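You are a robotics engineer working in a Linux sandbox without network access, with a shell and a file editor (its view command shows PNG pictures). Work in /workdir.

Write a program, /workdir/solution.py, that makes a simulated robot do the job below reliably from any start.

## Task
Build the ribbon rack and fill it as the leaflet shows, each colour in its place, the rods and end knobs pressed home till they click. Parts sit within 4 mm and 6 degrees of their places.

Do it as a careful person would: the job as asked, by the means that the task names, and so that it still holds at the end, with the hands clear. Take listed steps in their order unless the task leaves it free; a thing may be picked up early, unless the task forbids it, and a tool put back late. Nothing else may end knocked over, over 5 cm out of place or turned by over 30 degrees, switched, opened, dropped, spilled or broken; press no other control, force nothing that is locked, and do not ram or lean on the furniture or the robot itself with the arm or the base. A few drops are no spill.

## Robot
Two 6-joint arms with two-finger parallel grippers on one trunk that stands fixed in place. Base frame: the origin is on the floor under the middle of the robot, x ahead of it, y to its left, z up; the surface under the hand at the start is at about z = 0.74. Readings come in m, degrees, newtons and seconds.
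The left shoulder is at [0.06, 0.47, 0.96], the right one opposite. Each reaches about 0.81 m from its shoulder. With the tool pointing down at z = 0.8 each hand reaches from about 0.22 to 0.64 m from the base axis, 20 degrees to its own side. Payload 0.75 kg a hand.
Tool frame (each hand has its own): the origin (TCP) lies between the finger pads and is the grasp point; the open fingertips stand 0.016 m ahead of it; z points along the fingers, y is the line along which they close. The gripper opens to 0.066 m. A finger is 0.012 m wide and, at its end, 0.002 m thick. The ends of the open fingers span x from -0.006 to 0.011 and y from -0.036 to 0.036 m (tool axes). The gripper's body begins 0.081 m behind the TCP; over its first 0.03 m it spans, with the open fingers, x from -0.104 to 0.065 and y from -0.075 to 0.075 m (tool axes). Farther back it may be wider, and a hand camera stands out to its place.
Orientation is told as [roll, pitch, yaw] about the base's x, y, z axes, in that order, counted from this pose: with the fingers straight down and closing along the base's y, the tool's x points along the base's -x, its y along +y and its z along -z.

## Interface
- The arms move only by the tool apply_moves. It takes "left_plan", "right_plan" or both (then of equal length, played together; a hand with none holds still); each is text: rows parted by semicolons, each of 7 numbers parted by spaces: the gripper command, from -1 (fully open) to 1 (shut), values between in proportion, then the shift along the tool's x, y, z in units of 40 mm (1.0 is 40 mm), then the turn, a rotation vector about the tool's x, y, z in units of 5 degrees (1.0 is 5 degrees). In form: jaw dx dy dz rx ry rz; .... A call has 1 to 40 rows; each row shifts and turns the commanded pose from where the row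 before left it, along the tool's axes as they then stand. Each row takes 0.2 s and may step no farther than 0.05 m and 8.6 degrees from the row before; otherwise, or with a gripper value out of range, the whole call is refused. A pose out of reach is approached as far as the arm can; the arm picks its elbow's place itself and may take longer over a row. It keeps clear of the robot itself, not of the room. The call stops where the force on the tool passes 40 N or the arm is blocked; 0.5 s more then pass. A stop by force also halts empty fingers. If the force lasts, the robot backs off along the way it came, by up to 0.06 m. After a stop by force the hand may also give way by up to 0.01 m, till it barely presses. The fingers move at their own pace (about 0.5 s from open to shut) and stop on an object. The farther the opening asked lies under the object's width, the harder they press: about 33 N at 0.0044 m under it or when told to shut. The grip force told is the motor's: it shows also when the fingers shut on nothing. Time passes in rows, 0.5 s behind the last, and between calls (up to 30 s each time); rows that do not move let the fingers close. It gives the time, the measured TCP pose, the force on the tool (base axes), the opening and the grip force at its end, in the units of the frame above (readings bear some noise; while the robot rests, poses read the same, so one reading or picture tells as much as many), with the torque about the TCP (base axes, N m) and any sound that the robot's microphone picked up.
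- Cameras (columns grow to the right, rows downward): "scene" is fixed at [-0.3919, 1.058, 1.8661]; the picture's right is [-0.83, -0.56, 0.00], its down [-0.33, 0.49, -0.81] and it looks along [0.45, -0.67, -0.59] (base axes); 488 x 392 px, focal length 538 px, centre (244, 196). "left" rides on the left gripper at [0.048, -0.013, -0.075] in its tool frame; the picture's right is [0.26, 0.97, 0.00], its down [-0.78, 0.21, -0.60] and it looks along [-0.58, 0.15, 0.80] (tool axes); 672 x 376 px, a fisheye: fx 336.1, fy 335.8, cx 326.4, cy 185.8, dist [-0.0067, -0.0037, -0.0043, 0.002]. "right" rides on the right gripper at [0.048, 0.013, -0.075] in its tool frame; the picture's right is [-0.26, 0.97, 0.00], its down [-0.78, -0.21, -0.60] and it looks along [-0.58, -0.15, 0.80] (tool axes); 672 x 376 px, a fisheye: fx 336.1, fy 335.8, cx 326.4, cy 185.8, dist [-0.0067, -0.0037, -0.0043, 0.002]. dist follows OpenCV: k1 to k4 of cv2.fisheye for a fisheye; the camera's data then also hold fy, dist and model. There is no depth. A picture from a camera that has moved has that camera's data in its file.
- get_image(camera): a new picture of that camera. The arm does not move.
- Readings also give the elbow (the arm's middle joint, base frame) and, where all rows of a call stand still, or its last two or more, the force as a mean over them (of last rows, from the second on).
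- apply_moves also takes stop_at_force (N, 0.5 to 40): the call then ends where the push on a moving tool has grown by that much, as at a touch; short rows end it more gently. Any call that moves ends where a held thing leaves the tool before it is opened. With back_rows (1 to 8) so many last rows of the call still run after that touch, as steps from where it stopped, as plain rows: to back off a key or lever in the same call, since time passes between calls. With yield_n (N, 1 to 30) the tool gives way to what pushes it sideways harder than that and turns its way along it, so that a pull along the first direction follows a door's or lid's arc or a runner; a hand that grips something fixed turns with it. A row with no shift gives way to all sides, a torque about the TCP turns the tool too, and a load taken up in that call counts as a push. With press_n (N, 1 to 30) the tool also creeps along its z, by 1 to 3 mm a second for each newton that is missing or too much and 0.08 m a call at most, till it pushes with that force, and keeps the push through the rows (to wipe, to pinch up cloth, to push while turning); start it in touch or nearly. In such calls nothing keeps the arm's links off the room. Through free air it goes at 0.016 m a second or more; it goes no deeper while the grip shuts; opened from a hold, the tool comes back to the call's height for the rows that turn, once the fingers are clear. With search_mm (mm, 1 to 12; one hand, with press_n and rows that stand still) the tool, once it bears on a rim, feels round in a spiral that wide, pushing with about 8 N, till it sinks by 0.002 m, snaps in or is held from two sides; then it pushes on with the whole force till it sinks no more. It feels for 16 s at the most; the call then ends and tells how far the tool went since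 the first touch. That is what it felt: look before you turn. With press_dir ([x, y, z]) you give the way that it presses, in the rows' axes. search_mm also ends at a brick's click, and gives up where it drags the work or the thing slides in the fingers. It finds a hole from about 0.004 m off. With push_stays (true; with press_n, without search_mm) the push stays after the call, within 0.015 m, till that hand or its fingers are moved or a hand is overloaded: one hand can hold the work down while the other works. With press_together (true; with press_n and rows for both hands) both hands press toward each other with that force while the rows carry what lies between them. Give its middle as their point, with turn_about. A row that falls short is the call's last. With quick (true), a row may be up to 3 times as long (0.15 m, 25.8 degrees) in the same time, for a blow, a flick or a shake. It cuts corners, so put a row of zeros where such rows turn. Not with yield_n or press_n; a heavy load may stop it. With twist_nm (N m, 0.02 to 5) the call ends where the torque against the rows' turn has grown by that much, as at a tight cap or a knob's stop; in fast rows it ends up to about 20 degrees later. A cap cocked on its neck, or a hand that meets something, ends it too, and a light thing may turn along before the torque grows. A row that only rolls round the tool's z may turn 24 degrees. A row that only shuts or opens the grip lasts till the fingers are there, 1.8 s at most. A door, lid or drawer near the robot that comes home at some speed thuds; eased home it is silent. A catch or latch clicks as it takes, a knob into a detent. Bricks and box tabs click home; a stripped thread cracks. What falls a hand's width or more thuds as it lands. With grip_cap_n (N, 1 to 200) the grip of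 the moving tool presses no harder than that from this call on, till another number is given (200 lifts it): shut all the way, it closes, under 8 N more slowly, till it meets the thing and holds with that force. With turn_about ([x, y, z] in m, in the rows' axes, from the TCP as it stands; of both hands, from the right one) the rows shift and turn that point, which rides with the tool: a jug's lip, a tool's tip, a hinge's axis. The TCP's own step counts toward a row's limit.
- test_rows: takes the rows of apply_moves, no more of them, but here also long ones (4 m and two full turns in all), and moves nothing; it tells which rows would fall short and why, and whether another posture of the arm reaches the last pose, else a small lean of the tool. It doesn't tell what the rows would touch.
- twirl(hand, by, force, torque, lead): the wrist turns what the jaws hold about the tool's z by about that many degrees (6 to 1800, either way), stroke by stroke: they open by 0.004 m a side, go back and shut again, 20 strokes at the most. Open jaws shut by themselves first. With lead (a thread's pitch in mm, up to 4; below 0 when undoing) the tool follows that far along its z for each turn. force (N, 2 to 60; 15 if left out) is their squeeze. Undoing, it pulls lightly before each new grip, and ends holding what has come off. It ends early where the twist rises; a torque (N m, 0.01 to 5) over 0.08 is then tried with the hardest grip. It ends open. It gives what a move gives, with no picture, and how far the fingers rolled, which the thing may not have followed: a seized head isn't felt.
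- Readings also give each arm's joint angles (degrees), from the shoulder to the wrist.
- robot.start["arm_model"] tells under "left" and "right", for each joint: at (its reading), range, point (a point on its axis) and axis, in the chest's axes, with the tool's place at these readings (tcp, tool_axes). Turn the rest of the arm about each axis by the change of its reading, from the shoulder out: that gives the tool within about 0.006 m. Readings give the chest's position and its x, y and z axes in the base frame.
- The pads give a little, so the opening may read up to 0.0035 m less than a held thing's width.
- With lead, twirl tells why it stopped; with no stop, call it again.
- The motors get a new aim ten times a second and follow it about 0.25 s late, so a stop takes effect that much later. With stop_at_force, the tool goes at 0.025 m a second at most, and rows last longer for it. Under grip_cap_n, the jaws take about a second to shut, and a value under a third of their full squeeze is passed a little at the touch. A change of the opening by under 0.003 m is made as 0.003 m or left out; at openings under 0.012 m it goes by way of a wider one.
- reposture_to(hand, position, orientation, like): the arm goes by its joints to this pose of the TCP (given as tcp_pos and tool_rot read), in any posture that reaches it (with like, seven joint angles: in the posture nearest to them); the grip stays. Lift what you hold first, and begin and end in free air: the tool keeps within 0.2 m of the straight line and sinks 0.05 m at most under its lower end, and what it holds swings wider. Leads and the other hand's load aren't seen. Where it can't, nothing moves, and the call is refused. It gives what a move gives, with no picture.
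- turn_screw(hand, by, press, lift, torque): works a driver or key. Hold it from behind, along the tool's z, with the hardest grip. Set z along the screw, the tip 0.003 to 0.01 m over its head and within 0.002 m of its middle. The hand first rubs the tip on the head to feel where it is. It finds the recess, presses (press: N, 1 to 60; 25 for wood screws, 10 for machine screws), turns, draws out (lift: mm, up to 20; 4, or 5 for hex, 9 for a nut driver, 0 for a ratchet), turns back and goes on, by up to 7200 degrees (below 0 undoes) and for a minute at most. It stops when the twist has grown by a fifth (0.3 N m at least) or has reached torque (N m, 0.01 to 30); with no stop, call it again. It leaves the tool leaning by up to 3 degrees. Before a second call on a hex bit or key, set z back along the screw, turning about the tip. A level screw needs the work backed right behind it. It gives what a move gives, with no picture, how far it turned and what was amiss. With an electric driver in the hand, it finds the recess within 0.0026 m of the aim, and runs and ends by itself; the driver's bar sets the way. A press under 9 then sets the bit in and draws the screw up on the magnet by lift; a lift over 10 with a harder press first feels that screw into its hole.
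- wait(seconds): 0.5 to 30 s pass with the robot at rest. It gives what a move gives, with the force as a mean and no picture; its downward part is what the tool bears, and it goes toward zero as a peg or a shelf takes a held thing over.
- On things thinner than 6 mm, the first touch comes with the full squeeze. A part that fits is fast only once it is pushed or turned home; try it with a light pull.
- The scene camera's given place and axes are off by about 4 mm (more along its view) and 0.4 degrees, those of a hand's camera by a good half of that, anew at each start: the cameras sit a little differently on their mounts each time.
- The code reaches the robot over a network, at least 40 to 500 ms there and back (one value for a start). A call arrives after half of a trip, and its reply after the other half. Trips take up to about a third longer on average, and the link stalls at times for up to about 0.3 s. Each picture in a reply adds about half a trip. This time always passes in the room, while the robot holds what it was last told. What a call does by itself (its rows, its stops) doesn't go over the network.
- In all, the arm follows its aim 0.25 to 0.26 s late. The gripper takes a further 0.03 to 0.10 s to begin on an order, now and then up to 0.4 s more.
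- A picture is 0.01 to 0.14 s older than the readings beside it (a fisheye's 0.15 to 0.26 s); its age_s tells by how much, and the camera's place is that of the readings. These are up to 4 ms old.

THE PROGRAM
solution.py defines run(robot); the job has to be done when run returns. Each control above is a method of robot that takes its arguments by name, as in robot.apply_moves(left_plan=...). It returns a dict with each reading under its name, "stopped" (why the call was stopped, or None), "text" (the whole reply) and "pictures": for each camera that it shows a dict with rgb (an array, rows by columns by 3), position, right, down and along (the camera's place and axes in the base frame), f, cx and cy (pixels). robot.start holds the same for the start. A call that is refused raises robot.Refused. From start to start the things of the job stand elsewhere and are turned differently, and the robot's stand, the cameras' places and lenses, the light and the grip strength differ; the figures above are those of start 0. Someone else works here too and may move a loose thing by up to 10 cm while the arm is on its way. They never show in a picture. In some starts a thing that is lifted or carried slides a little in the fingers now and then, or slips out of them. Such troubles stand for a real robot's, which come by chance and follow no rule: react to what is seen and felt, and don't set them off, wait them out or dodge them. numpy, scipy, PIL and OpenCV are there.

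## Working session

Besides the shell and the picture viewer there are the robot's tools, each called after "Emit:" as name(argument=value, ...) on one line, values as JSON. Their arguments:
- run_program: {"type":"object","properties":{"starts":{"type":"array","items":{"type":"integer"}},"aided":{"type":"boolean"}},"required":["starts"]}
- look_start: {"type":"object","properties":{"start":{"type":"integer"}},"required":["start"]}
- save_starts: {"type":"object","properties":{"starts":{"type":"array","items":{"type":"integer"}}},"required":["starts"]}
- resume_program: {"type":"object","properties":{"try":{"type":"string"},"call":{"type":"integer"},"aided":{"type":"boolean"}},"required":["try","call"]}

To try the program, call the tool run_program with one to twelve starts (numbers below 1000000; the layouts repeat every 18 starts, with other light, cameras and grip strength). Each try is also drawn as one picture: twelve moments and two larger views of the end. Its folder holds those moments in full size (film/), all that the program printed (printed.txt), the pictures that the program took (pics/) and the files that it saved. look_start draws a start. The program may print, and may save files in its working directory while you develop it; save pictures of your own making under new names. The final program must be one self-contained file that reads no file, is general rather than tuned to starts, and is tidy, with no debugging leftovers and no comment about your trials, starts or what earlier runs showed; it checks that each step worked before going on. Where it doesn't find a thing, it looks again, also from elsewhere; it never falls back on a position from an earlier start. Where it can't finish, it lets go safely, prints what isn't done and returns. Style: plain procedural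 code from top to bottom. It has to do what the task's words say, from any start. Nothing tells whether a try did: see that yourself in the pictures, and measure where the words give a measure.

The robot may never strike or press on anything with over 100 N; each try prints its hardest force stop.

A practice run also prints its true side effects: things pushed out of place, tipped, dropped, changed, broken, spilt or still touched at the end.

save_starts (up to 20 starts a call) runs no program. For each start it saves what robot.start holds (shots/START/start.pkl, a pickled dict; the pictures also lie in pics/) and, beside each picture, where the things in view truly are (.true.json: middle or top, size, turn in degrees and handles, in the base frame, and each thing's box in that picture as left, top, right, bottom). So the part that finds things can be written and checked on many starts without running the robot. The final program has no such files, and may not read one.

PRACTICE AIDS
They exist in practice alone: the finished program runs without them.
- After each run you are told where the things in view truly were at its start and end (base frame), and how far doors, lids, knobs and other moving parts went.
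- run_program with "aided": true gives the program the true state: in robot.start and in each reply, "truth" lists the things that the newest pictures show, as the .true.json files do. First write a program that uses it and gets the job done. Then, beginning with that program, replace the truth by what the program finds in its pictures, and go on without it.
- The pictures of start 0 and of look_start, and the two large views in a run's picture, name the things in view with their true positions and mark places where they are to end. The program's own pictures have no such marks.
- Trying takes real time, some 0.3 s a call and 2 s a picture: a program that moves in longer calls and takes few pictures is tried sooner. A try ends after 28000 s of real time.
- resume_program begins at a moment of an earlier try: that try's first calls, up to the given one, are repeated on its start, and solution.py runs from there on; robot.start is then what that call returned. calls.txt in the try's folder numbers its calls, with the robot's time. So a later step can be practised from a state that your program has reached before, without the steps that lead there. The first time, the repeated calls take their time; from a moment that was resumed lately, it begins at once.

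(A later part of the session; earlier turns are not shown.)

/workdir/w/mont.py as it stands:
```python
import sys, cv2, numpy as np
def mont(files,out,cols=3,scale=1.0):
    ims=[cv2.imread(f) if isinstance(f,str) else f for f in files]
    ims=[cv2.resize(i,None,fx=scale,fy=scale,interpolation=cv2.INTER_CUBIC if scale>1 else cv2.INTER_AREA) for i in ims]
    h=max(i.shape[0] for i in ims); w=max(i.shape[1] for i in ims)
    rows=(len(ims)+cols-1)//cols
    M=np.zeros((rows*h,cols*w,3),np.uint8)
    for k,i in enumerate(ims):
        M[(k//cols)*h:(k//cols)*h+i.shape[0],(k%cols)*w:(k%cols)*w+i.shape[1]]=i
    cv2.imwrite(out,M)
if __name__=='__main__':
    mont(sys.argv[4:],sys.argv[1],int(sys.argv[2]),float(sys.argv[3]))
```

View /workdir/w/a.png

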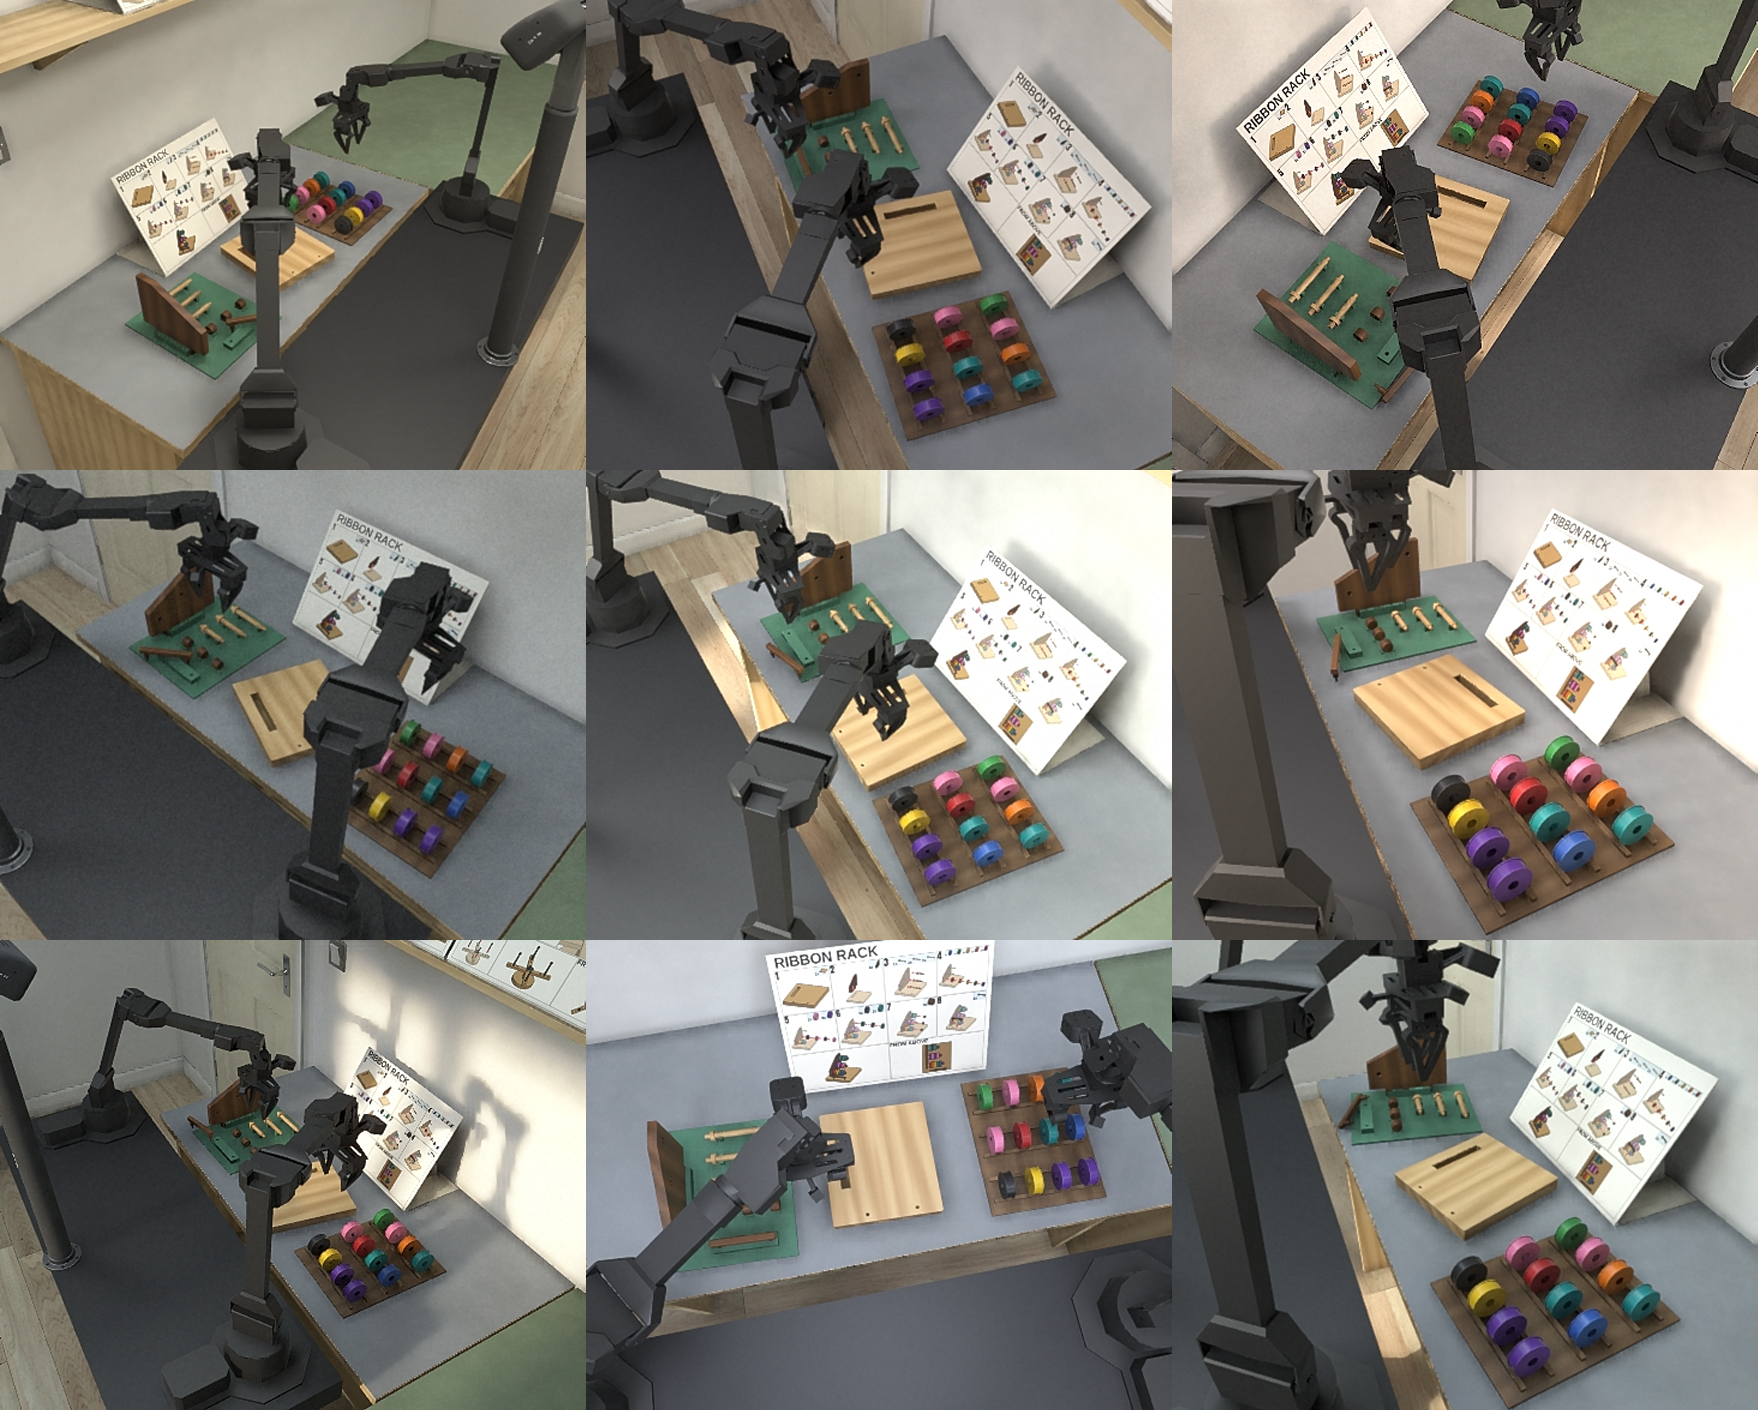

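View /workdir/w/c.png

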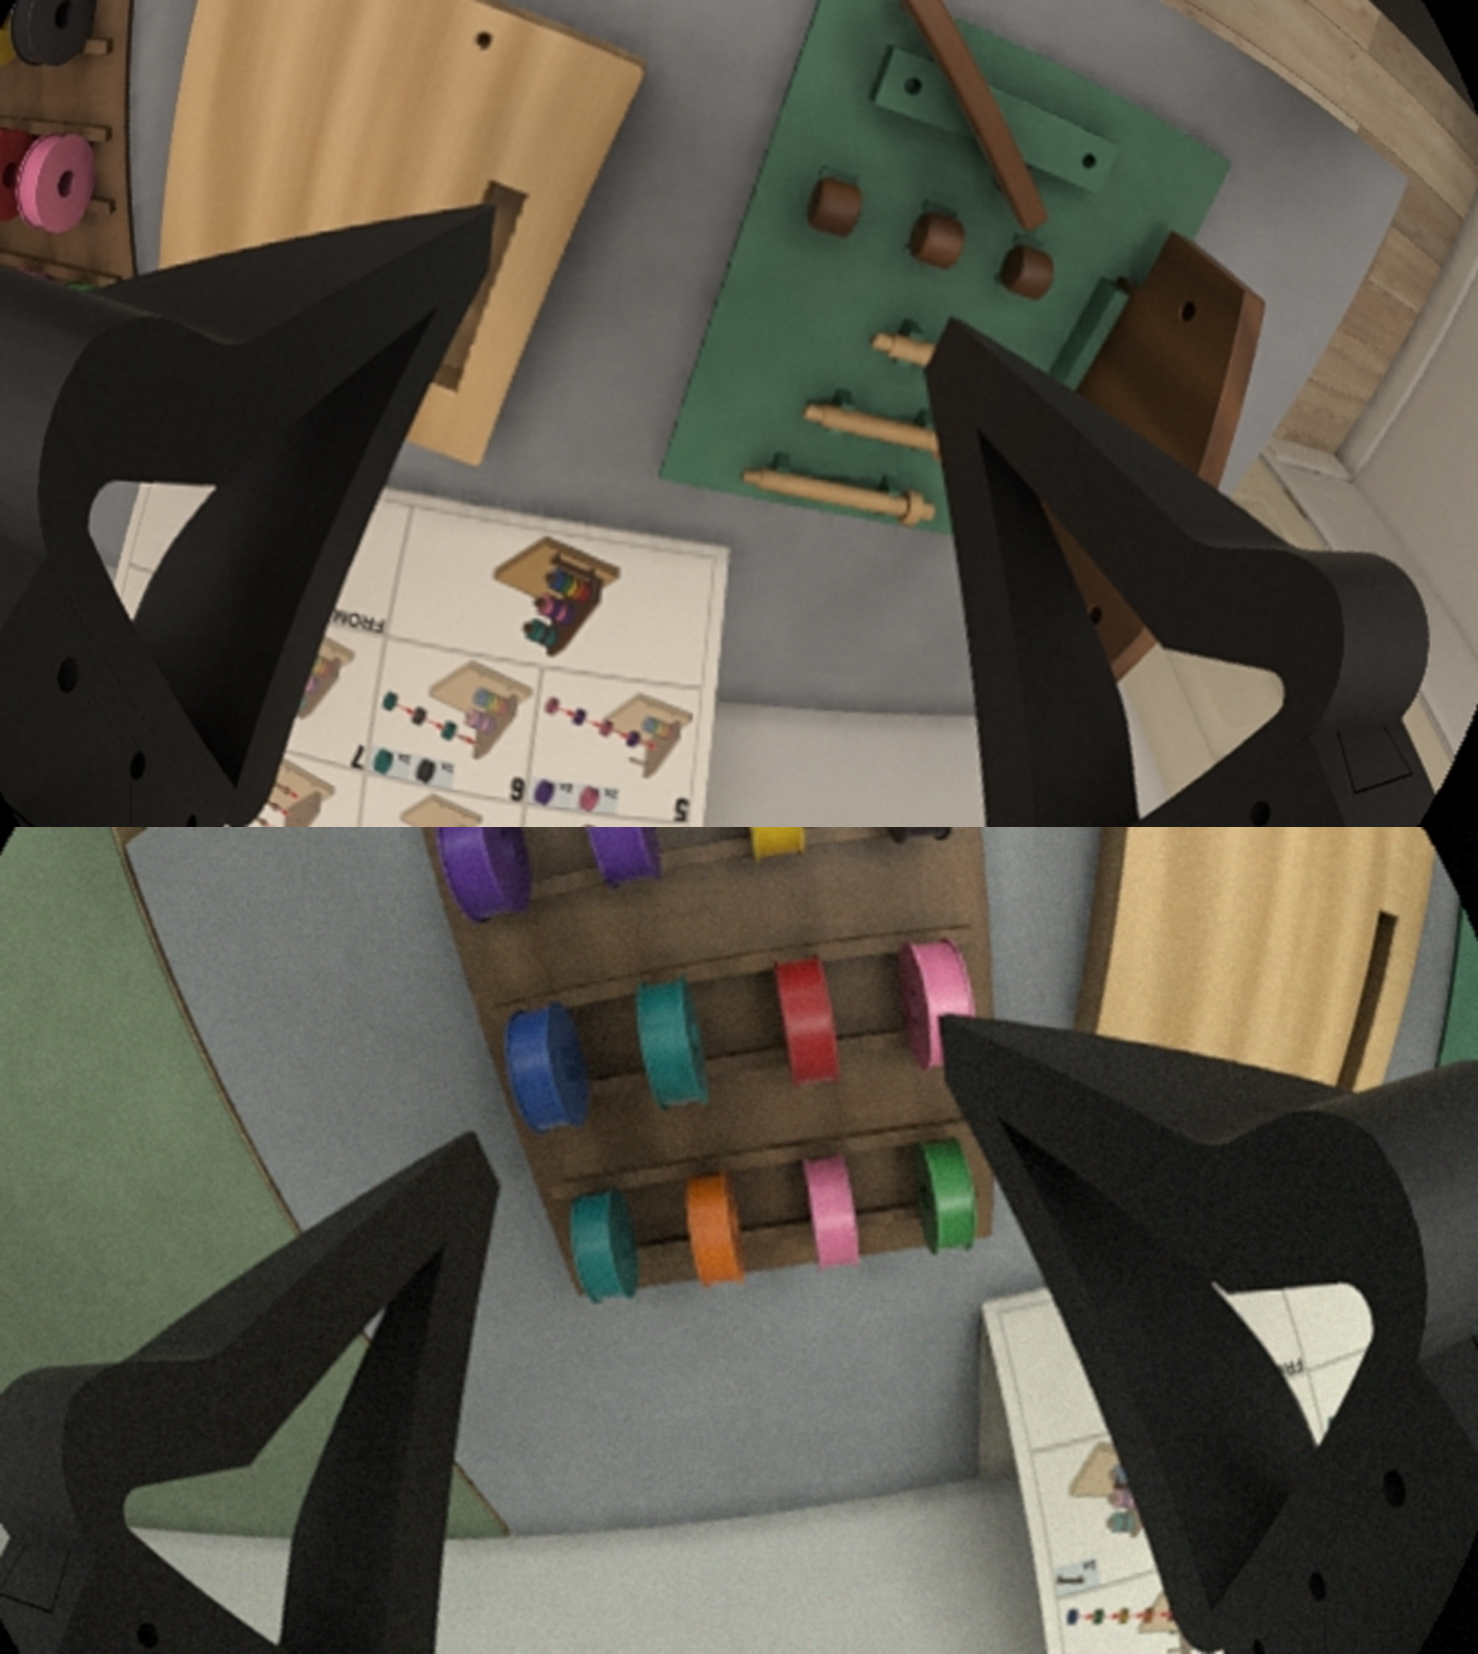

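```bash
cd /workdir; python3 - <<'E'
import json,glob,pickle
for s in range(18):
    T={}
    for c in ['scene','left','right']:
        for t in json.load(open(f'shots/{s}/pics/000_{c}.true.json'))['things']:
            T[(t['name'],tuple(t['centre']))]=t
    d=pickle.load(open(f'shots/{s}/start.pkl','rb'))
    print('---',s,d['left_tcp_pos'],d['right_tcp_pos'],d['chest position'], d['pictures']['scene']['position'], d['pictures']['scene']['f'],d['pictures']['left']['f'],d['pictures']['left']['rgb'].shape)
    n=0
    for k,t in sorted(T.items()):
        if t['name']=='ribbon spool':
            n+=1
            if n>1: continue
        print('   ',t['name'],t['centre'],t['size'],t['yaw'],t['tilt'],t['foot_top_z'],{a:b for a,b in t.items() if a not in('name','centre','size','yaw','tilt','foot_top_z','box')})
E
```

```text
--- 0 [0.3515, 0.0431, 1.0078] [0.3846, -0.3867, 0.9936] [0.0, 0.0001, 0.96] [-0.3919  1.058   1.8661] 538.5 336.1 (376, 672, 3)
    guide bar [0.335, 0.163, 0.766] [0.128, 0.014, 0.04] -132.0 0 [0.746, 0.786] {}
    long rod [0.572, 0.183, 0.762] [0.022, 0.022, 0.124] -3.0 90 [0.75, 0.774] {}
    rack base [0.453, -0.111, 0.754] [0.22, 0.24, 0.028] -103.0 0 [0.74, 0.768] {}
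    rack upright [0.458, 0.303, 0.828] [0.2, 0.164, 0.018] -3.0 90 [0.746, 0.91] {}
    ribbon spool [0.342, -0.471, 0.774] [0.056, 0.056, 0.018] -3.0 90 [0.746, 0.802] {}
--- 1 [0.2822, 0.0683, 1.0757] [0.3175, -0.1559, 1.0334] [-0.0, 0.0, 0.9599] [ 0.1299 -0.7174  1.947 ] 538.5 336.1 (376, 672, 3)
    guide bar [0.362, 0.272, 0.768] [0.128, 0.014, 0.04] -94.0 0 [0.748, 0.788] {}
    long rod [0.593, 0.264, 0.762] [0.022, 0.022, 0.124] -4.0 90 [0.75, 0.774] {}
    rack base [0.507, -0.037, 0.754] [0.22, 0.24, 0.028] -100.0 0 [0.74, 0.768] {}
    rack upright [0.481, 0.385, 0.828] [0.2, 0.164, 0.018] -4.0 90 [0.746, 0.91] {}
    ribbon spool [0.37, -0.391, 0.774] [0.056, 0.056, 0.018] -7.0 90 [0.746, 0.802] {}
--- 2 [0.3913, 0.1477, 0.9619] [0.3375, -0.2476, 1.08] [-0.0, -0.0, 0.9599] [-0.037   0.6124  1.9346] 538.5 336.1 (376, 672, 3)
    guide bar [0.314, 0.312, 0.753] [0.128, 0.014, 0.04] 86.0 108 [0.74, 0.766] {}
    long rod [0.586, 0.256, 0.762] [0.022, 0.022, 0.124] 0.0 90 [0.75, 0.774] {}
    rack base [0.438, -0.009, 0.754] [0.22, 0.24, 0.028] 100.0 0 [0.74, 0.768] {}
    rack upright [0.466, 0.37, 0.828] [0.2, 0.164, 0.018] 0.0 90 [0.746, 0.91] {}
    ribbon spool [0.337, -0.267, 0.774] [0.056, 0.056, 0.018] 8.0 90 [0.746, 0.802] {}
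--- 3 [0.3465, 0.0741, 1.0222] [0.4153, -0.3496, 1.0474] [-0.0, -0.0001, 0.9602] [-0.2909 -0.7379  1.806 ] 538.5 336.1 (376, 672, 3)
    guide bar [0.331, 0.253, 0.766] [0.128, 0.014, 0.04] -55.0 0 [0.746, 0.786] {}
    long rod [0.568, 0.219, 0.762] [0.022, 0.022, 0.124] -1.0 90 [0.75, 0.774] {}
    rack base [0.427, -0.083, 0.754] [0.22, 0.24, 0.028] -24.0 0 [0.74, 0.768] {}
    rack upright [0.451, 0.335, 0.828] [0.2, 0.164, 0.018] -1.0 90 [0.746, 0.91] {}
    ribbon spool [0.336, -0.326, 0.774] [0.056, 0.056, 0.018] 4.0 90 [0.746, 0.802] {}
--- 4 [0.3364, 0.1124, 1.023] [0.3596, -0.2131, 0.9944] [-0.0, -0.0001, 0.9599] [ 0.0149 -0.8243  1.8603] 538.5 336.1 (376, 672, 3)
    guide bar [0.355, 0.213, 0.763] [0.128, 0.014, 0.04] -75.0 4 [0.739, 0.787] {}
    long rod [0.636, 0.256, 0.762] [0.022, 0.022, 0.124] 0.0 90 [0.75, 0.774] {}
    rack base [0.475, -0.083, 0.754] [0.22, 0.24, 0.028] -91.0 0 [0.74, 0.768] {}
    rack upright [0.516, 0.37, 0.828] [0.2, 0.164, 0.018] 0.0 90 [0.746, 0.91] {}
    ribbon spool [0.375, -0.422, 0.774] [0.056, 0.056, 0.018] -8.0 90 [0.746, 0.802] {}
--- 5 [0.3436, 0.0864, 1.0227] [0.2611, -0.127, 1.0875] [-0.0, 0.0, 0.9601] [ 0.0913 -0.7781  1.3702] 469.6 336.1 (376, 672, 3)
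    guide bar [0.261, 0.222, 0.763] [0.128, 0.014, 0.04] 72.0 3 [0.739, 0.787] {}
    long rod [0.536, 0.306, 0.762] [0.022, 0.022, 0.124] 0.0 90 [0.75, 0.774] {}
    rack base [0.389, -0.001, 0.754] [0.22, 0.24, 0.028] -169.0 0 [0.74, 0.768] {}
    rack upright [0.416, 0.42, 0.828] [0.2, 0.164, 0.018] 0.0 90 [0.746, 0.91] {}
    ribbon spool [0.317, -0.234, 0.774] [0.056, 0.056, 0.018] 3.0 90 [0.746, 0.802] {}
--- 6 [0.3939, 0.1412, 0.96] [0.3868, -0.25, 1.007] [-0.0001, -0.0001, 0.9601] [-0.2669 -1.1556  1.9595] 538.5 336.1 (376, 672, 3)
    guide bar [0.316, 0.391, 0.763] [0.128, 0.014, 0.04] -79.0 3 [0.739, 0.787] {}
    long rod [0.572, 0.285, 0.762] [0.022, 0.022, 0.124] 3.0 90 [0.75, 0.774] {}
    rack base [0.434, -0.023, 0.754] [0.22, 0.24, 0.028] -103.0 0 [0.74, 0.768] {}
    rack upright [0.448, 0.394, 0.828] [0.2, 0.164, 0.018] 3.0 90 [0.746, 0.91] {}
    ribbon spool [0.356, -0.392, 0.774] [0.056, 0.056, 0.018] -2.0 90 [0.746, 0.802] {}
--- 7 [0.3513, 0.0445, 1.0159] [0.3822, -0.3986, 1.0041] [0.0001, -0.0, 0.9602] [ 0.0889 -0.0234  1.8208] 455.9 336.1 (376, 672, 3)
    guide bar [0.329, 0.202, 0.768] [0.128, 0.014, 0.04] -93.0 0 [0.748, 0.788] {}
    long rod [0.56, 0.195, 0.762] [0.022, 0.022, 0.124] -3.0 90 [0.75, 0.774] {}
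    rack base [0.439, -0.089, 0.754] [0.22, 0.24, 0.028] -92.0 0 [0.74, 0.768] {}
    rack upright [0.447, 0.315, 0.828] [0.2, 0.164, 0.018] -3.0 90 [0.746, 0.91] {}
    ribbon spool [0.337, -0.496, 0.774] [0.056, 0.056, 0.018] -1.0 90 [0.746, 0.802] {}
--- 8 [0.3959, 0.1328, 0.9607] [0.3101, -0.1707, 1.0923] [-0.0002, -0.0001, 0.9599] [ 0.1252 -0.8053  1.3796] 437.9 336.1 (376, 672, 3)
    guide bar [0.303, 0.325, 0.763] [0.128, 0.014, 0.04] 54.0 109 [0.74, 0.787] {}
    long rod [0.55, 0.257, 0.762] [0.022, 0.022, 0.124] -12.0 90 [0.75, 0.774] {}
    rack base [0.461, -0.036, 0.754] [0.22, 0.24, 0.028] -73.0 0 [0.74, 0.768] {}
    rack upright [0.457, 0.393, 0.828] [0.2, 0.164, 0.018] -12.0 90 [0.746, 0.91] {}
    ribbon spool [0.347, -0.277, 0.774] [0.056, 0.056, 0.018] 5.0 90 [0.746, 0.802] {}
--- 9 [0.3493, 0.0543, 1.0032] [0.41, -0.3265, 1.0472] [-0.0001, -0.0001, 0.96] [-0.4565 -0.9596  2.0443] 538.5 336.1 (376, 672, 3)
    guide bar [0.332, 0.169, 0.76] [0.128, 0.014, 0.04] 118.0 0 [0.74, 0.78] {}
    long rod [0.582, 0.238, 0.762] [0.022, 0.022, 0.124] -2.0 90 [0.75, 0.774] {}
    rack base [0.471, -0.061, 0.754] [0.22, 0.24, 0.028] -88.0 0 [0.74, 0.768] {}
    rack upright [0.467, 0.356, 0.828] [0.2, 0.164, 0.018] -2.0 90 [0.746, 0.91] {}
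    ribbon spool [0.352, -0.266, 0.774] [0.056, 0.056, 0.018] 5.0 90 [0.746, 0.802] {}
--- 10 [0.3394, 0.1019, 1.0194] [0.3051, -0.18, 1.0773] [0.0001, -0.0002, 0.96] [-0.2858  0.6938  1.7256] 538.5 336.1 (376, 672, 3)
    guide bar [0.382, 0.332, 0.766] [0.128, 0.014, 0.04] -95.0 0 [0.746, 0.786] {}
    long rod [0.63, 0.273, 0.762] [0.022, 0.022, 0.124] 0.0 90 [0.75, 0.774] {}
    rack base [0.477, -0.037, 0.754] [0.22, 0.24, 0.028] -66.0 0 [0.74, 0.768] {}
    rack upright [0.51, 0.387, 0.828] [0.2, 0.164, 0.018] 0.0 90 [0.746, 0.91] {}
    ribbon spool [0.381, -0.443, 0.774] [0.056, 0.056, 0.018] -3.0 90 [0.746, 0.802] {}
--- 11 [0.3486, 0.0629, 0.9614] [0.3722, -0.2693, 1.034] [0.0001, 0.0001, 0.9599] [-0.1014 -0.7455  1.8607] 538.5 336.1 (376, 672, 3)
    guide bar [0.329, 0.199, 0.763] [0.128, 0.014, 0.04] -39.0 4 [0.739, 0.787] {}
    long rod [0.577, 0.267, 0.762] [0.022, 0.022, 0.124] 1.0 90 [0.75, 0.774] {}
    rack base [0.464, -0.067, 0.754] [0.22, 0.24, 0.028] -98.0 0 [0.74, 0.768] {}
    rack upright [0.456, 0.379, 0.828] [0.2, 0.164, 0.018] 1.0 90 [0.746, 0.91] {}
    ribbon spool [0.375, -0.252, 0.774] [0.056, 0.056, 0.018] 0.0 90 [0.746, 0.802] {}
--- 12 [0.3368, 0.1121, 1.0471] [0.3791, -0.1765, 0.9896] [0.0001, 0.0001, 0.96] [-0.0538 -0.7739  1.8508] 538.5 336.1 (376, 672, 3)
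    guide bar [0.308, 0.268, 0.768] [0.128, 0.014, 0.04] -89.0 0 [0.748, 0.788] {}
    long rod [0.54, 0.279, 0.762] [0.022, 0.022, 0.124] 1.0 90 [0.75, 0.774] {}
    rack base [0.463, -0.024, 0.754] [0.22, 0.24, 0.028] 98.0 0 [0.74, 0.768] {}
    rack upright [0.417, 0.391, 0.828] [0.2, 0.164, 0.018] 1.0 90 [0.746, 0.91] {}
    ribbon spool [0.324, -0.4, 0.774] [0.056, 0.056, 0.018] -1.0 90 [0.746, 0.802] {}
--- 13 [0.2746, 0.0947, 1.0632] [0.3601, -0.2131, 1.0566] [0.0003, -0.0001, 0.9598] [-0.118   0.5236  1.9768] 538.5 336.1 (376, 672, 3)
    guide bar [0.403, 0.308, 0.768] [0.128, 0.014, 0.04] -93.0 0 [0.748, 0.788] {}
    long rod [0.634, 0.303, 0.762] [0.022, 0.022, 0.124] -3.0 90 [0.75, 0.774] {}
    rack base [0.49, 0.012, 0.754] [0.22, 0.24, 0.028] -66.0 0 [0.74, 0.768] {}
    rack upright [0.52, 0.423, 0.828] [0.2, 0.164, 0.018] -3.0 90 [0.746, 0.91] {}
    ribbon spool [0.387, -0.382, 0.774] [0.056, 0.056, 0.018] -2.0 90 [0.746, 0.802] {}
--- 14 [0.3696, 0.1962, 1.0235] [0.2636, -0.1208, 1.0892] [0.0, -0.0001, 0.9602] [-0.1661  0.8272  1.7969] 538.5 336.1 (376, 672, 3)
    guide bar [0.341, 0.269, 0.764] [0.128, 0.014, 0.04] 58.0 5 [0.739, 0.79] {}
    long rod [0.58, 0.354, 0.762] [0.022, 0.022, 0.124] 4.0 90 [0.75, 0.774] {}
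    rack base [0.49, 0.028, 0.754] [0.22, 0.24, 0.028] -84.0 0 [0.74, 0.768] {}
    rack upright [0.453, 0.46, 0.828] [0.2, 0.164, 0.018] 4.0 90 [0.746, 0.91] {}
    ribbon spool [0.327, -0.338, 0.774] [0.056, 0.056, 0.018] -2.0 90 [0.746, 0.802] {}
--- 15 [0.2883, 0.033, 1.0537] [0.3503, -0.3808, 1.084] [-0.0001, 0.0001, 0.96] [0.1693 0.6606 1.3898] 538.5 336.1 (376, 672, 3)
    guide bar [0.33, 0.059, 0.76] [0.128, 0.014, 0.04] 141.0 0 [0.74, 0.78] {}
    long rod [0.573, 0.186, 0.762] [0.022, 0.022, 0.124] 11.0 90 [0.75, 0.774] {}
    rack base [0.428, -0.127, 0.754] [0.22, 0.24, 0.028] -89.0 0 [0.74, 0.768] {}
    rack upright [0.434, 0.275, 0.828] [0.2, 0.164, 0.018] 11.0 90 [0.746, 0.91] {}
    ribbon spool [0.341, -0.5, 0.774] [0.056, 0.056, 0.018] -8.0 90 [0.746, 0.802] {}
--- 16 [0.3533, -0.007, 0.9583] [0.3714, -0.4584, 1.0541] [0.0002, -0.0001, 0.9601] [-0.0872  0.7641  1.7176] 538.5 336.1 (376, 672, 3)
    guide bar [0.3, 0.123, 0.768] [0.128, 0.014, 0.04] -87.0 0 [0.748, 0.788] {}
    long rod [0.531, 0.141, 0.762] [0.022, 0.022, 0.124] 3.0 90 [0.75, 0.774] {}
    rack base [0.402, -0.153, 0.754] [0.22, 0.24, 0.028] 96.0 0 [0.74, 0.768] {}
    rack upright [0.405, 0.249, 0.828] [0.2, 0.164, 0.018] 3.0 90 [0.746, 0.91] {}
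    ribbon spool [0.298, -0.38, 0.774] [0.056, 0.056, 0.018] 4.0 90 [0.746, 0.802] {}
--- 17 [0.2882, -0.0268, 0.9591] [0.3624, -0.3961, 0.9837] [-0.0, -0.0002, 0.9601] [-0.9085 -1.6037  2.0357] 538.5 336.1 (376, 672, 3)
    guide bar [0.283, 0.128, 0.768] [0.128, 0.014, 0.04] -93.0 0 [0.748, 0.788] {}
    long rod [0.515, 0.121, 0.762] [0.022, 0.022, 0.124] -3.0 90 [0.75, 0.774] {}
    rack base [0.392, -0.192, 0.754] [0.22, 0.24, 0.028] -176.0 0 [0.74, 0.768] {}
    rack upright [0.402, 0.241, 0.828] [0.2, 0.164, 0.018] -3.0 90 [0.746, 0.91] {}
    ribbon spool [0.297, -0.581, 0.774] [0.056, 0.056, 0.018] -4.0 90 [0.746, 0.802] {}
```

View /workdir/w/b.png

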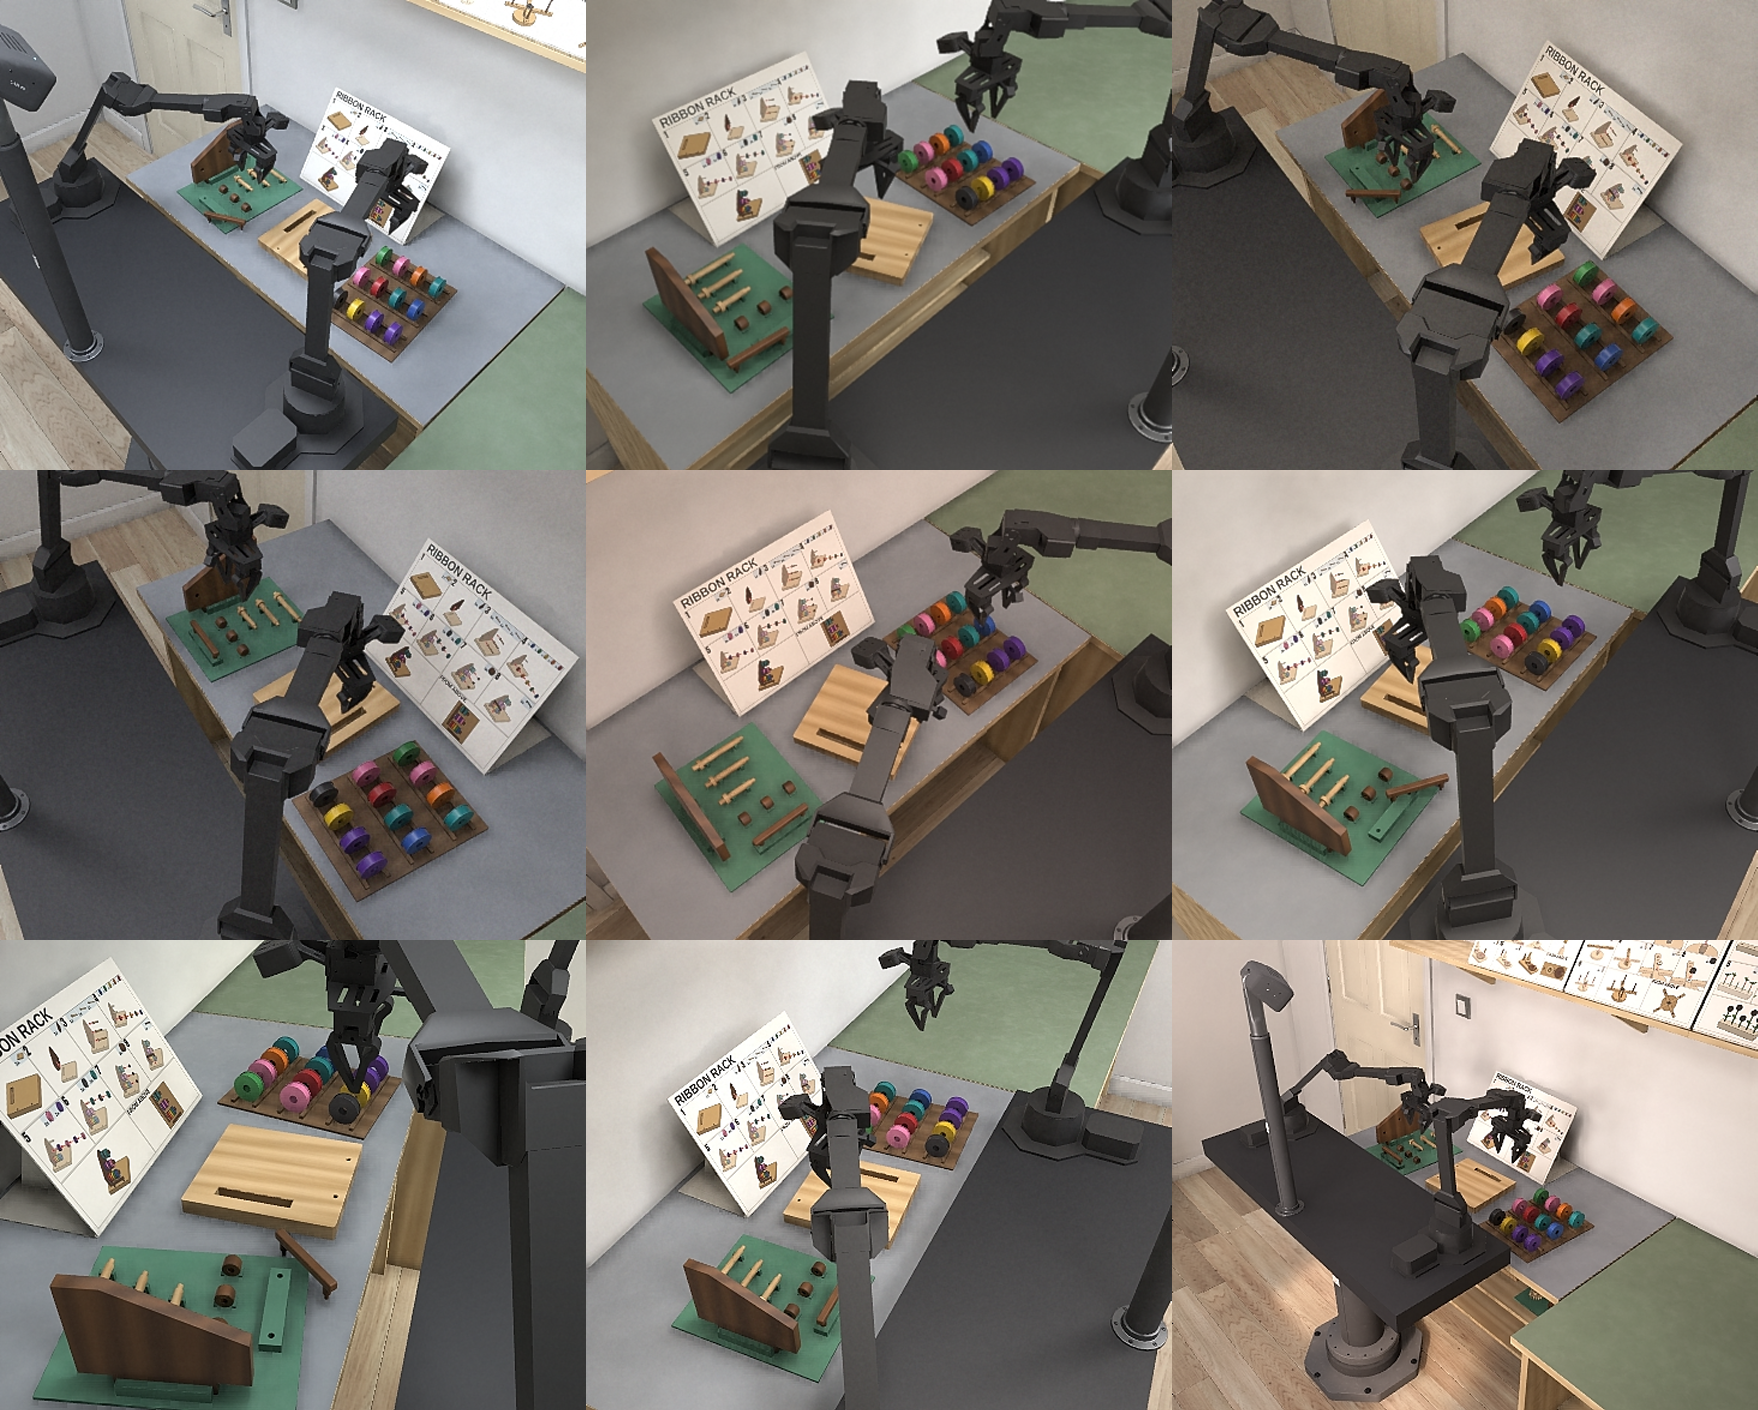

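```bash
cd /workdir; cat > solution.py <<'E'
import numpy as np, pickle, time
from scipy.spatial.transform import Rotation as Rot
R0=np.diag([-1.,1,-1])
def rpy2R(r): return Rot.from_euler('xyz',r,degrees=True).as_matrix()@R0
def R2rpy(R): return Rot.from_matrix(R@R0).as_euler('xyz',degrees=True)
def run(robot):
    st={'r':robot.start}
    print({k:v for k,v in robot.start.items() if k=='truth'})
    cmd={h:(np.array(robot.start[h+'_tcp_pos']),rpy2R(robot.start[h+'_tool_rot'])) for h in('left','right')}
    def move(h,p,R,jaw=-1,**kw):
        p0,Ra=cmd[h]; p=np.array(p,float)
        rv=Rot.from_matrix(Ra.T@R).as_rotvec()
        n=int(max(1,np.ceil(np.linalg.norm(p-p0)/0.03),np.ceil(np.degrees(np.linalg.norm(rv))/7)))
        rows=[];Rc=Ra
        for i in range(n):
            d=Rc.T@(p-p0)/n
            rows.append([jaw,*(d/0.04),*(np.degrees(rv)/n/5)])
            Rc=Rc@Rot.from_rotvec(rv/n).as_matrix()
        t=time.time()
        r=robot.apply_moves(**{h+'_plan':';'.join(' '.join('%.5f'%v for v in row) for row in rows)},**kw)
        cmd[h]=(p,R)
        print(h,'cmd',p,R2rpy(R).round(1),'got',r[h+'_tcp_pos'],r[h+'_tool_rot'],r[h+'_wrist_force'],r['stopped'],list(r['pictures']),r['clock'],'real %.2f'%(time.time()-t))
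        return r
    def snap(c):
        t=time.time()
        r=robot.get_image(camera=c)
        print('snap',list(r['pictures']),list(r),'real %.2f'%(time.time()-t))
        return r
    r=move('left',[0.5,0.03,0.98],rpy2R([0,-30,0]))
    print(r['text'])
    r=snap('left'); print(r['text'])
    r=move('left',[0.56,0.03,0.97],rpy2R([0,-30,0]));snap('left')
    r=move('left',[0.56,0.03,0.93],rpy2R([0,-30,0]));snap('left')
    r=move('left',[0.56,-0.06,0.97],rpy2R([0,-30,0]));snap('left')
    r=move('left',[0.35,0.2,1.0],rpy2R([0,0,0]));snap('left')
    r=move('right',[0.56,-0.13,0.97],rpy2R([0,-30,0]));snap('right')
    r=move('right',[0.56,-0.13,0.93],rpy2R([0,-30,0]));r=snap('right')
    print(r.get('truth'))
E
```

```text
(no output)
```

Emit:
run_program(starts=[0], aided=true)

```text
start 0: the program ran to its end; ended at 12 s after 14 calls; force stops 0; side effects: none; picture: runs/003_start0/film.png
truly, at the start (base frame, m): rack base middle [0.453, -0.111, 0.754], turned -103.0 degrees; rack upright middle [0.458, 0.303, 0.828], turned -3.0 degrees; ribbon spool middle [0.446, -0.364, 0.774], turned -3.0 degrees; ribbon spool middle [0.541, -0.425, 0.774], turned -3.0 degrees; ribbon spool middle [0.348, -0.359, 0.774], turned -3.0 degrees; ribbon spool middle [0.546, -0.313, 0.774], turned -3.0 degrees; ribbon spool middle [0.44, -0.476, 0.774], turned -3.0 degrees; ribbon spool middle [0.345, -0.415, 0.774], turned -3.0 degrees; ribbon spool middle [0.544, -0.369, 0.774], turned -3.0 degrees; ribbon spool middle [0.342, -0.471, 0.774], turned -3.0 degrees; ribbon spool middle [0.449, -0.308, 0.774], turned -3.0 degrees; ribbon spool middle [0.538, -0.481, 0.774], turned -3.0 degrees; ribbon spool middle [0.351, -0.303, 0.774],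 turned -3.0 degrees; ribbon spool middle [0.443, -0.42, 0.774], turned -3.0 degrees; guide bar middle [0.335, 0.163, 0.766], turned -132.0 degrees; long rod middle [0.572, 0.183, 0.762], turned -3.0 degrees
truly, at the end (base frame, m): rack base middle [0.453, -0.111, 0.754], turned -103.0 degrees; rack upright middle [0.458, 0.303, 0.828], turned -3.0 degrees; ribbon spool middle [0.446, -0.364, 0.774], turned -3.0 degrees; ribbon spool middle [0.541, -0.425, 0.774], turned -3.0 degrees; ribbon spool middle [0.348, -0.359, 0.774], turned -3.0 degrees; ribbon spool middle [0.546, -0.313, 0.774], turned -3.0 degrees; ribbon spool middle [0.44, -0.476, 0.774], turned -3.0 degrees; ribbon spool middle [0.345, -0.415, 0.774], turned -3.0 degrees; ribbon spool middle [0.544, -0.369, 0.774], turned -3.0 degrees; ribbon spool middle [0.342, -0.471, 0.774], turned -3.0 degrees; ribbon spool middle [0.449, -0.308, 0.774], turned -3.0 degrees; ribbon spool middle [0.538, -0.481, 0.774], turned -3.0 degrees; ribbon spool middle [0.351, -0.303, 0.774], turned -3.0 degrees; ribbon spool middle [0.443, -0.42, 0.774], turned -3.0 degrees; guide bar middle [0.335, 0.163, 0.766], turned -132.0 degrees; long rod middle [0.572, 0.183, 0.762], turned -3.0 degrees
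93] [  0. -30.   0.] got [0.5615, -0.1293, 0.9364] [0.1, -30.4, -0.3] [1.3, 1.4, 2.3] None [] 11.9 real 0.59
snap ['right'] ['stopped', 'text', 'taken', 'truth', 'pictures'] real 0.72
[{'name': 'rack base', 'centre': [0.453, -0.111, 0.754], 'size': [0.22, 0.24, 0.028], 'yaw': -103.0, 'tilt': 0, 'foot_top_z': [0.74, 0.768]}, {'name': 'rack upright', 'centre': [0.458, 0.303, 0.828], 'size': [0.2, 0.164, 0.018], 'yaw': -3.0, 'tilt': 90, 'foot_top_z': [0.746, 0.91]}, {'name': 'ribbon spool', 'centre': [0.446, -0.364, 0.774], 'size': [0.056, 0.056, 0.018], 'yaw': -3.0, 'tilt': 90, 'foot_top_z': [0.746, 0.802]}, {'name': 'ribbon spool', 'centre': [0.541, -0.425, 0.774], 'size': [0.056, 0.056, 0.018], 'yaw': -3.0, 'tilt': 90, 'foot_top_z': [0.746, 0.802]}, {'name': 'ribbon spool', 'centre': [0.348, -0.359, 0.774], 'size': [0.056, 0.056, 0.018], 'yaw': -3.0, 'tilt': 90, 'foot_top_z': [0.746, 0.802]}, {'name': 'ribbon spool', 'centre': [0.546, -0.313, 0.774], 'size': [0.056, 0.056, 0.018], 'yaw': -3.0, 'tilt': 90, 'foot_top_z': [0.746, 0.802]}, {'name': 'ribbon spool', 'centre': [0.44, -0.476, 0.774], 'size': [0.056, 0.056, 0.018], 'yaw': -3.0, 'tilt': 90, 'foot_top_z': [0.746, 0.802]}, {'name': 'ribbon spool', 'centre': [0.345, -0.415, 0.774], 'size': [0.056, 0.056, 0.018], 'yaw': -3.0, 'tilt': 90, 'foot_top_z': [0.746, 0.802]}, {'name': 'ribbon spool', 'centre': [0.544, -0.369, 0.774], 'size': [0.056, 0.056, 0.018], 'yaw': -3.0, 'tilt': 90, 'foot_top_z': [0.746, 0.802]}, {'name': 'ribbon spool', 'centre': [0.342, -0.471, 0.774], 'size': [0.056, 0.056, 0.018], 'yaw': -3.0, 'tilt': 90, 'foot_top_z': [0.746, 0.802]}, {'name': 'ribbon spool', 'centre': [0.449, -0.308, 0.774], 'size': [0.056, 0.056, 0.018], 'yaw': -3.0, 'tilt': 90, 'foot_top_z': [0.746, 0.802]}, {'name': 'ribbon spool',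 'centre': [0.538, -0.481, 0.774], 'size': [0.056, 0.056, 0.018], 'yaw': -3.0, 'tilt': 90, 'foot_top_z': [0.746, 0.802]}, {'name': 'ribbon spool', 'centre': [0.351, -0.303, 0.774], 'size': [0.056, 0.056, 0.018], 'yaw': -3.0, 'tilt': 90, 'foot_top_z': [0.746, 0.802]}, {'name': 'ribbon spool', 'centre': [0.443, -0.42, 0.774], 'size': [0.056, 0.056, 0.018], 'yaw': -3.0, 'tilt': 90, 'foot_top_z': [0.746, 0.802]}, {'name': 'guide bar', 'centre': [0.335, 0.163, 0.766], 'size': [0.128, 0.014, 0.04], 'yaw': -132.0, 'tilt': 0, 'foot_top_z': [0.746, 0.786]}, {'name': 'long rod', 'centre': [0.572, 0.183, 0.762], 'size': [0.022, 0.022, 0.124], 'yaw': -3.0, 'tilt': 90, 'foot_top_z': [0.75, 0.774]}]
```

```bash
cd /workdir; ls -R runs/003_start0; cut -c1-400 runs/003_start0/printed.txt | head -50; cat runs/003_start0/calls.txt | cut -c1-200
```

```text
runs/003_start0:
calls.txt
film
film.png
pics
printed.txt
solution.py

runs/003_start0/film:
00_0s.png
01_0s.png
02_0s.png
03_8s.png
04_8s.png
05_8s.png
06_8s.png
07_8s.png
08_8s.png
09_12s.png
10_12s.png
11_12s.png

runs/003_start0/pics:
000_left.json
000_left.png
000_right.json
000_right.png
000_scene.json
000_scene.png
002_left.json
002_left.png
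004_left.json
004_left.png
006_left.json
006_left.png
008_left.json
008_left.png
011_left.json
011_left.png
013_right.json
013_right.png
015_right.json
015_right.png
{'truth': [{'name': 'rack base', 'centre': [0.453, -0.111, 0.754], 'size': [0.22, 0.24, 0.028], 'yaw': -103.0, 'tilt': 0, 'foot_top_z': [0.74, 0.768]}, {'name': 'rack upright', 'centre': [0.458, 0.303, 0.828], 'size': [0.2, 0.164, 0.018], 'yaw': -3.0, 'tilt': 90, 'foot_top_z': [0.746, 0.91]}, {'name': 'ribbon spool', 'centre': [0.446, -0.364, 0.774], 'size': [0.056, 0.056, 0.018], 'yaw': -3.0, 'ti
left cmd [0.5  0.03 0.98] [  0. -30.   0.] got [0.4964, 0.0326, 0.9845] [-0.3, -29.5, 0.2] [-6.9, 9.0, -2.6] None [] 1.8 real 0.93
clock: 1.8
left_tcp_pos: [0.4964, 0.0326, 0.9845]
left_tool_rot: [-0.3, -29.5, 0.2]
left_wrist_force: [-6.9, 9.0, -2.6]
left_wrist_torque: [0.08, 0.13, 0.02]
left_finger_gap: 0.0661
left_grip_force: 0.0
left_joint angles: [52.2, 44.7, 0.0, 40.1, -23.3, 77.1, 53.9]
left_elbow: [0.215, 0.2701, 1.1309]
right_tcp_pos: [0.3846, -0.3868, 0.9934]
right_tool_rot: [-0.2, 0.5, 0.1]
right_wrist_force: [1.9, -0.2, 1.4]
right_wrist_torque: [0.0, 0.13, 0.0]
right_finger_gap: 0.0661
right_grip_force: 0.3
right_joint angles: [14.4, -2.7, 0.0, 106.0, -0.1, 77.3, 14.3]
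right_elbow: [0.104, -0.459, 1.2618]
left joints allow a turn about the tool's z of: [230.0, -120.0]
chest position: [0.0, 0.0001, 0.96]
chest axes: [[1.0, 0.0, 0.0], [0.0, 1.0, 0.0], [0.0, 0.0, 1.0]]
snap ['left'] ['stopped', 'text', 'taken', 'truth', 'pictures'] real 1.10
taken
left cmd [0.56 0.03 0.97] [  0. -30.   0.] got [0.5302, 0.0306, 0.9795] [-0.5, -30.0, 0.3] [-4.4, 4.9, -0.7] None [] 2.8 real 0.56
snap ['left'] ['stopped', 'text', 'taken', 'truth', 'pictures'] real 0.70
left cmd [0.56 0.03 0.93] [  0. -30.   0.] got [0.5299, 0.0298, 0.9127] [1.4, -28.3, -0.8] [9.8, -11.6, 0.9] None [] 4.0 real 0.66
snap ['left'] ['stopped', 'text', 'taken', 'truth', 'pictures'] real 0.65
left cmd [ 0.56 -0.06  0.97] [  0. -30.   0.] got [0.5333, 0.0196, 0.9449] [-0.5, -30.0, 0.5] [-4.0, 5.6, -0.3] None [] 4.9 real 0.46
snap ['left'] ['stopped', 'text', 'taken', 'truth', 'pictures'] real 0.67
left cmd [0.35 0.2  1.  ] [0. 0. 0.] got [0.325, 0.2745, 0.9659] [-0.2, 0.0, -0.1] [3.7, -4.1, -0.8] None [] 8.0 real 1.59
snap ['left'] ['stopped', 'text', 'taken', 'truth', 'pictures'] real 0.84
right cmd [ 0.56 -0.13  0.97] [  0. -30.   0.] got [0.559, -0.1312, 0.9688] [-0.3, -29.7, 0.2] [-8.0, -6.2, -2.3] None [] 10.9 real 1.43
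snap ['right'] ['stopped', 'text', 'taken', 'truth', 'pictures'] real 0.73
right cmd [ 0.56 -0.13  0.93] [  0. -30.   0.] got [0.5615, -0.1293, 0.9364] [0.1, -30.4, -0.3] [1.3, 1.4, 2.3] None [] 11.9 real 0.59
snap ['right'] ['stopped', 'text', 'taken', 'truth', 'pictures'] real 0.72
[{'name': 'rack base', 'centre': [0.453, -0.111, 0.754], 'size': [0.22, 0.24, 0.028], 'yaw': -103.0, 'tilt': 0, 'foot_top_z': [0.74, 0.768]}, {'name': 'rack upright', 'centre': [0.458, 0.303, 0.828], 'size': [0.2, 0.164, 0.018], 'yaw': -3.0, 'tilt': 90, 'foot_top_z': [0.746, 0.91]}, {'name': 'ribbon spool', 'centre': [0.446, -0.364, 0.774], 'size': [0.056, 0.056, 0.018], 'yaw': -3.0, 'tilt': 90, '
1 1.8 s apply_moves
2 1.8 s get_image
3 2.8 s apply_moves
4 2.9 s get_image
5 4.0 s apply_moves
6 4.1 s get_image
7 4.9 s apply_moves
8 4.9 s get_image
9 8.0 s apply_moves
10 8.1 s get_image
11 10.9 s apply_moves
12 10.9 s get_image
13 11.9 s apply_moves
14 12.0 s get_image
```

```bash
cd /workdir; python3 - <<'E'
import cv2,sys
sys.path.insert(0,'w')
from mont import mont
fs=['004_left','006_left','013_right','015_right']
ims=[cv2.rotate(cv2.imread(f'runs/003_start0/pics/{f}.png'),cv2.ROTATE_180) for f in fs]
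mont(ims,'w/a.png',2,1.4)
E
```

```text
(no output)
```

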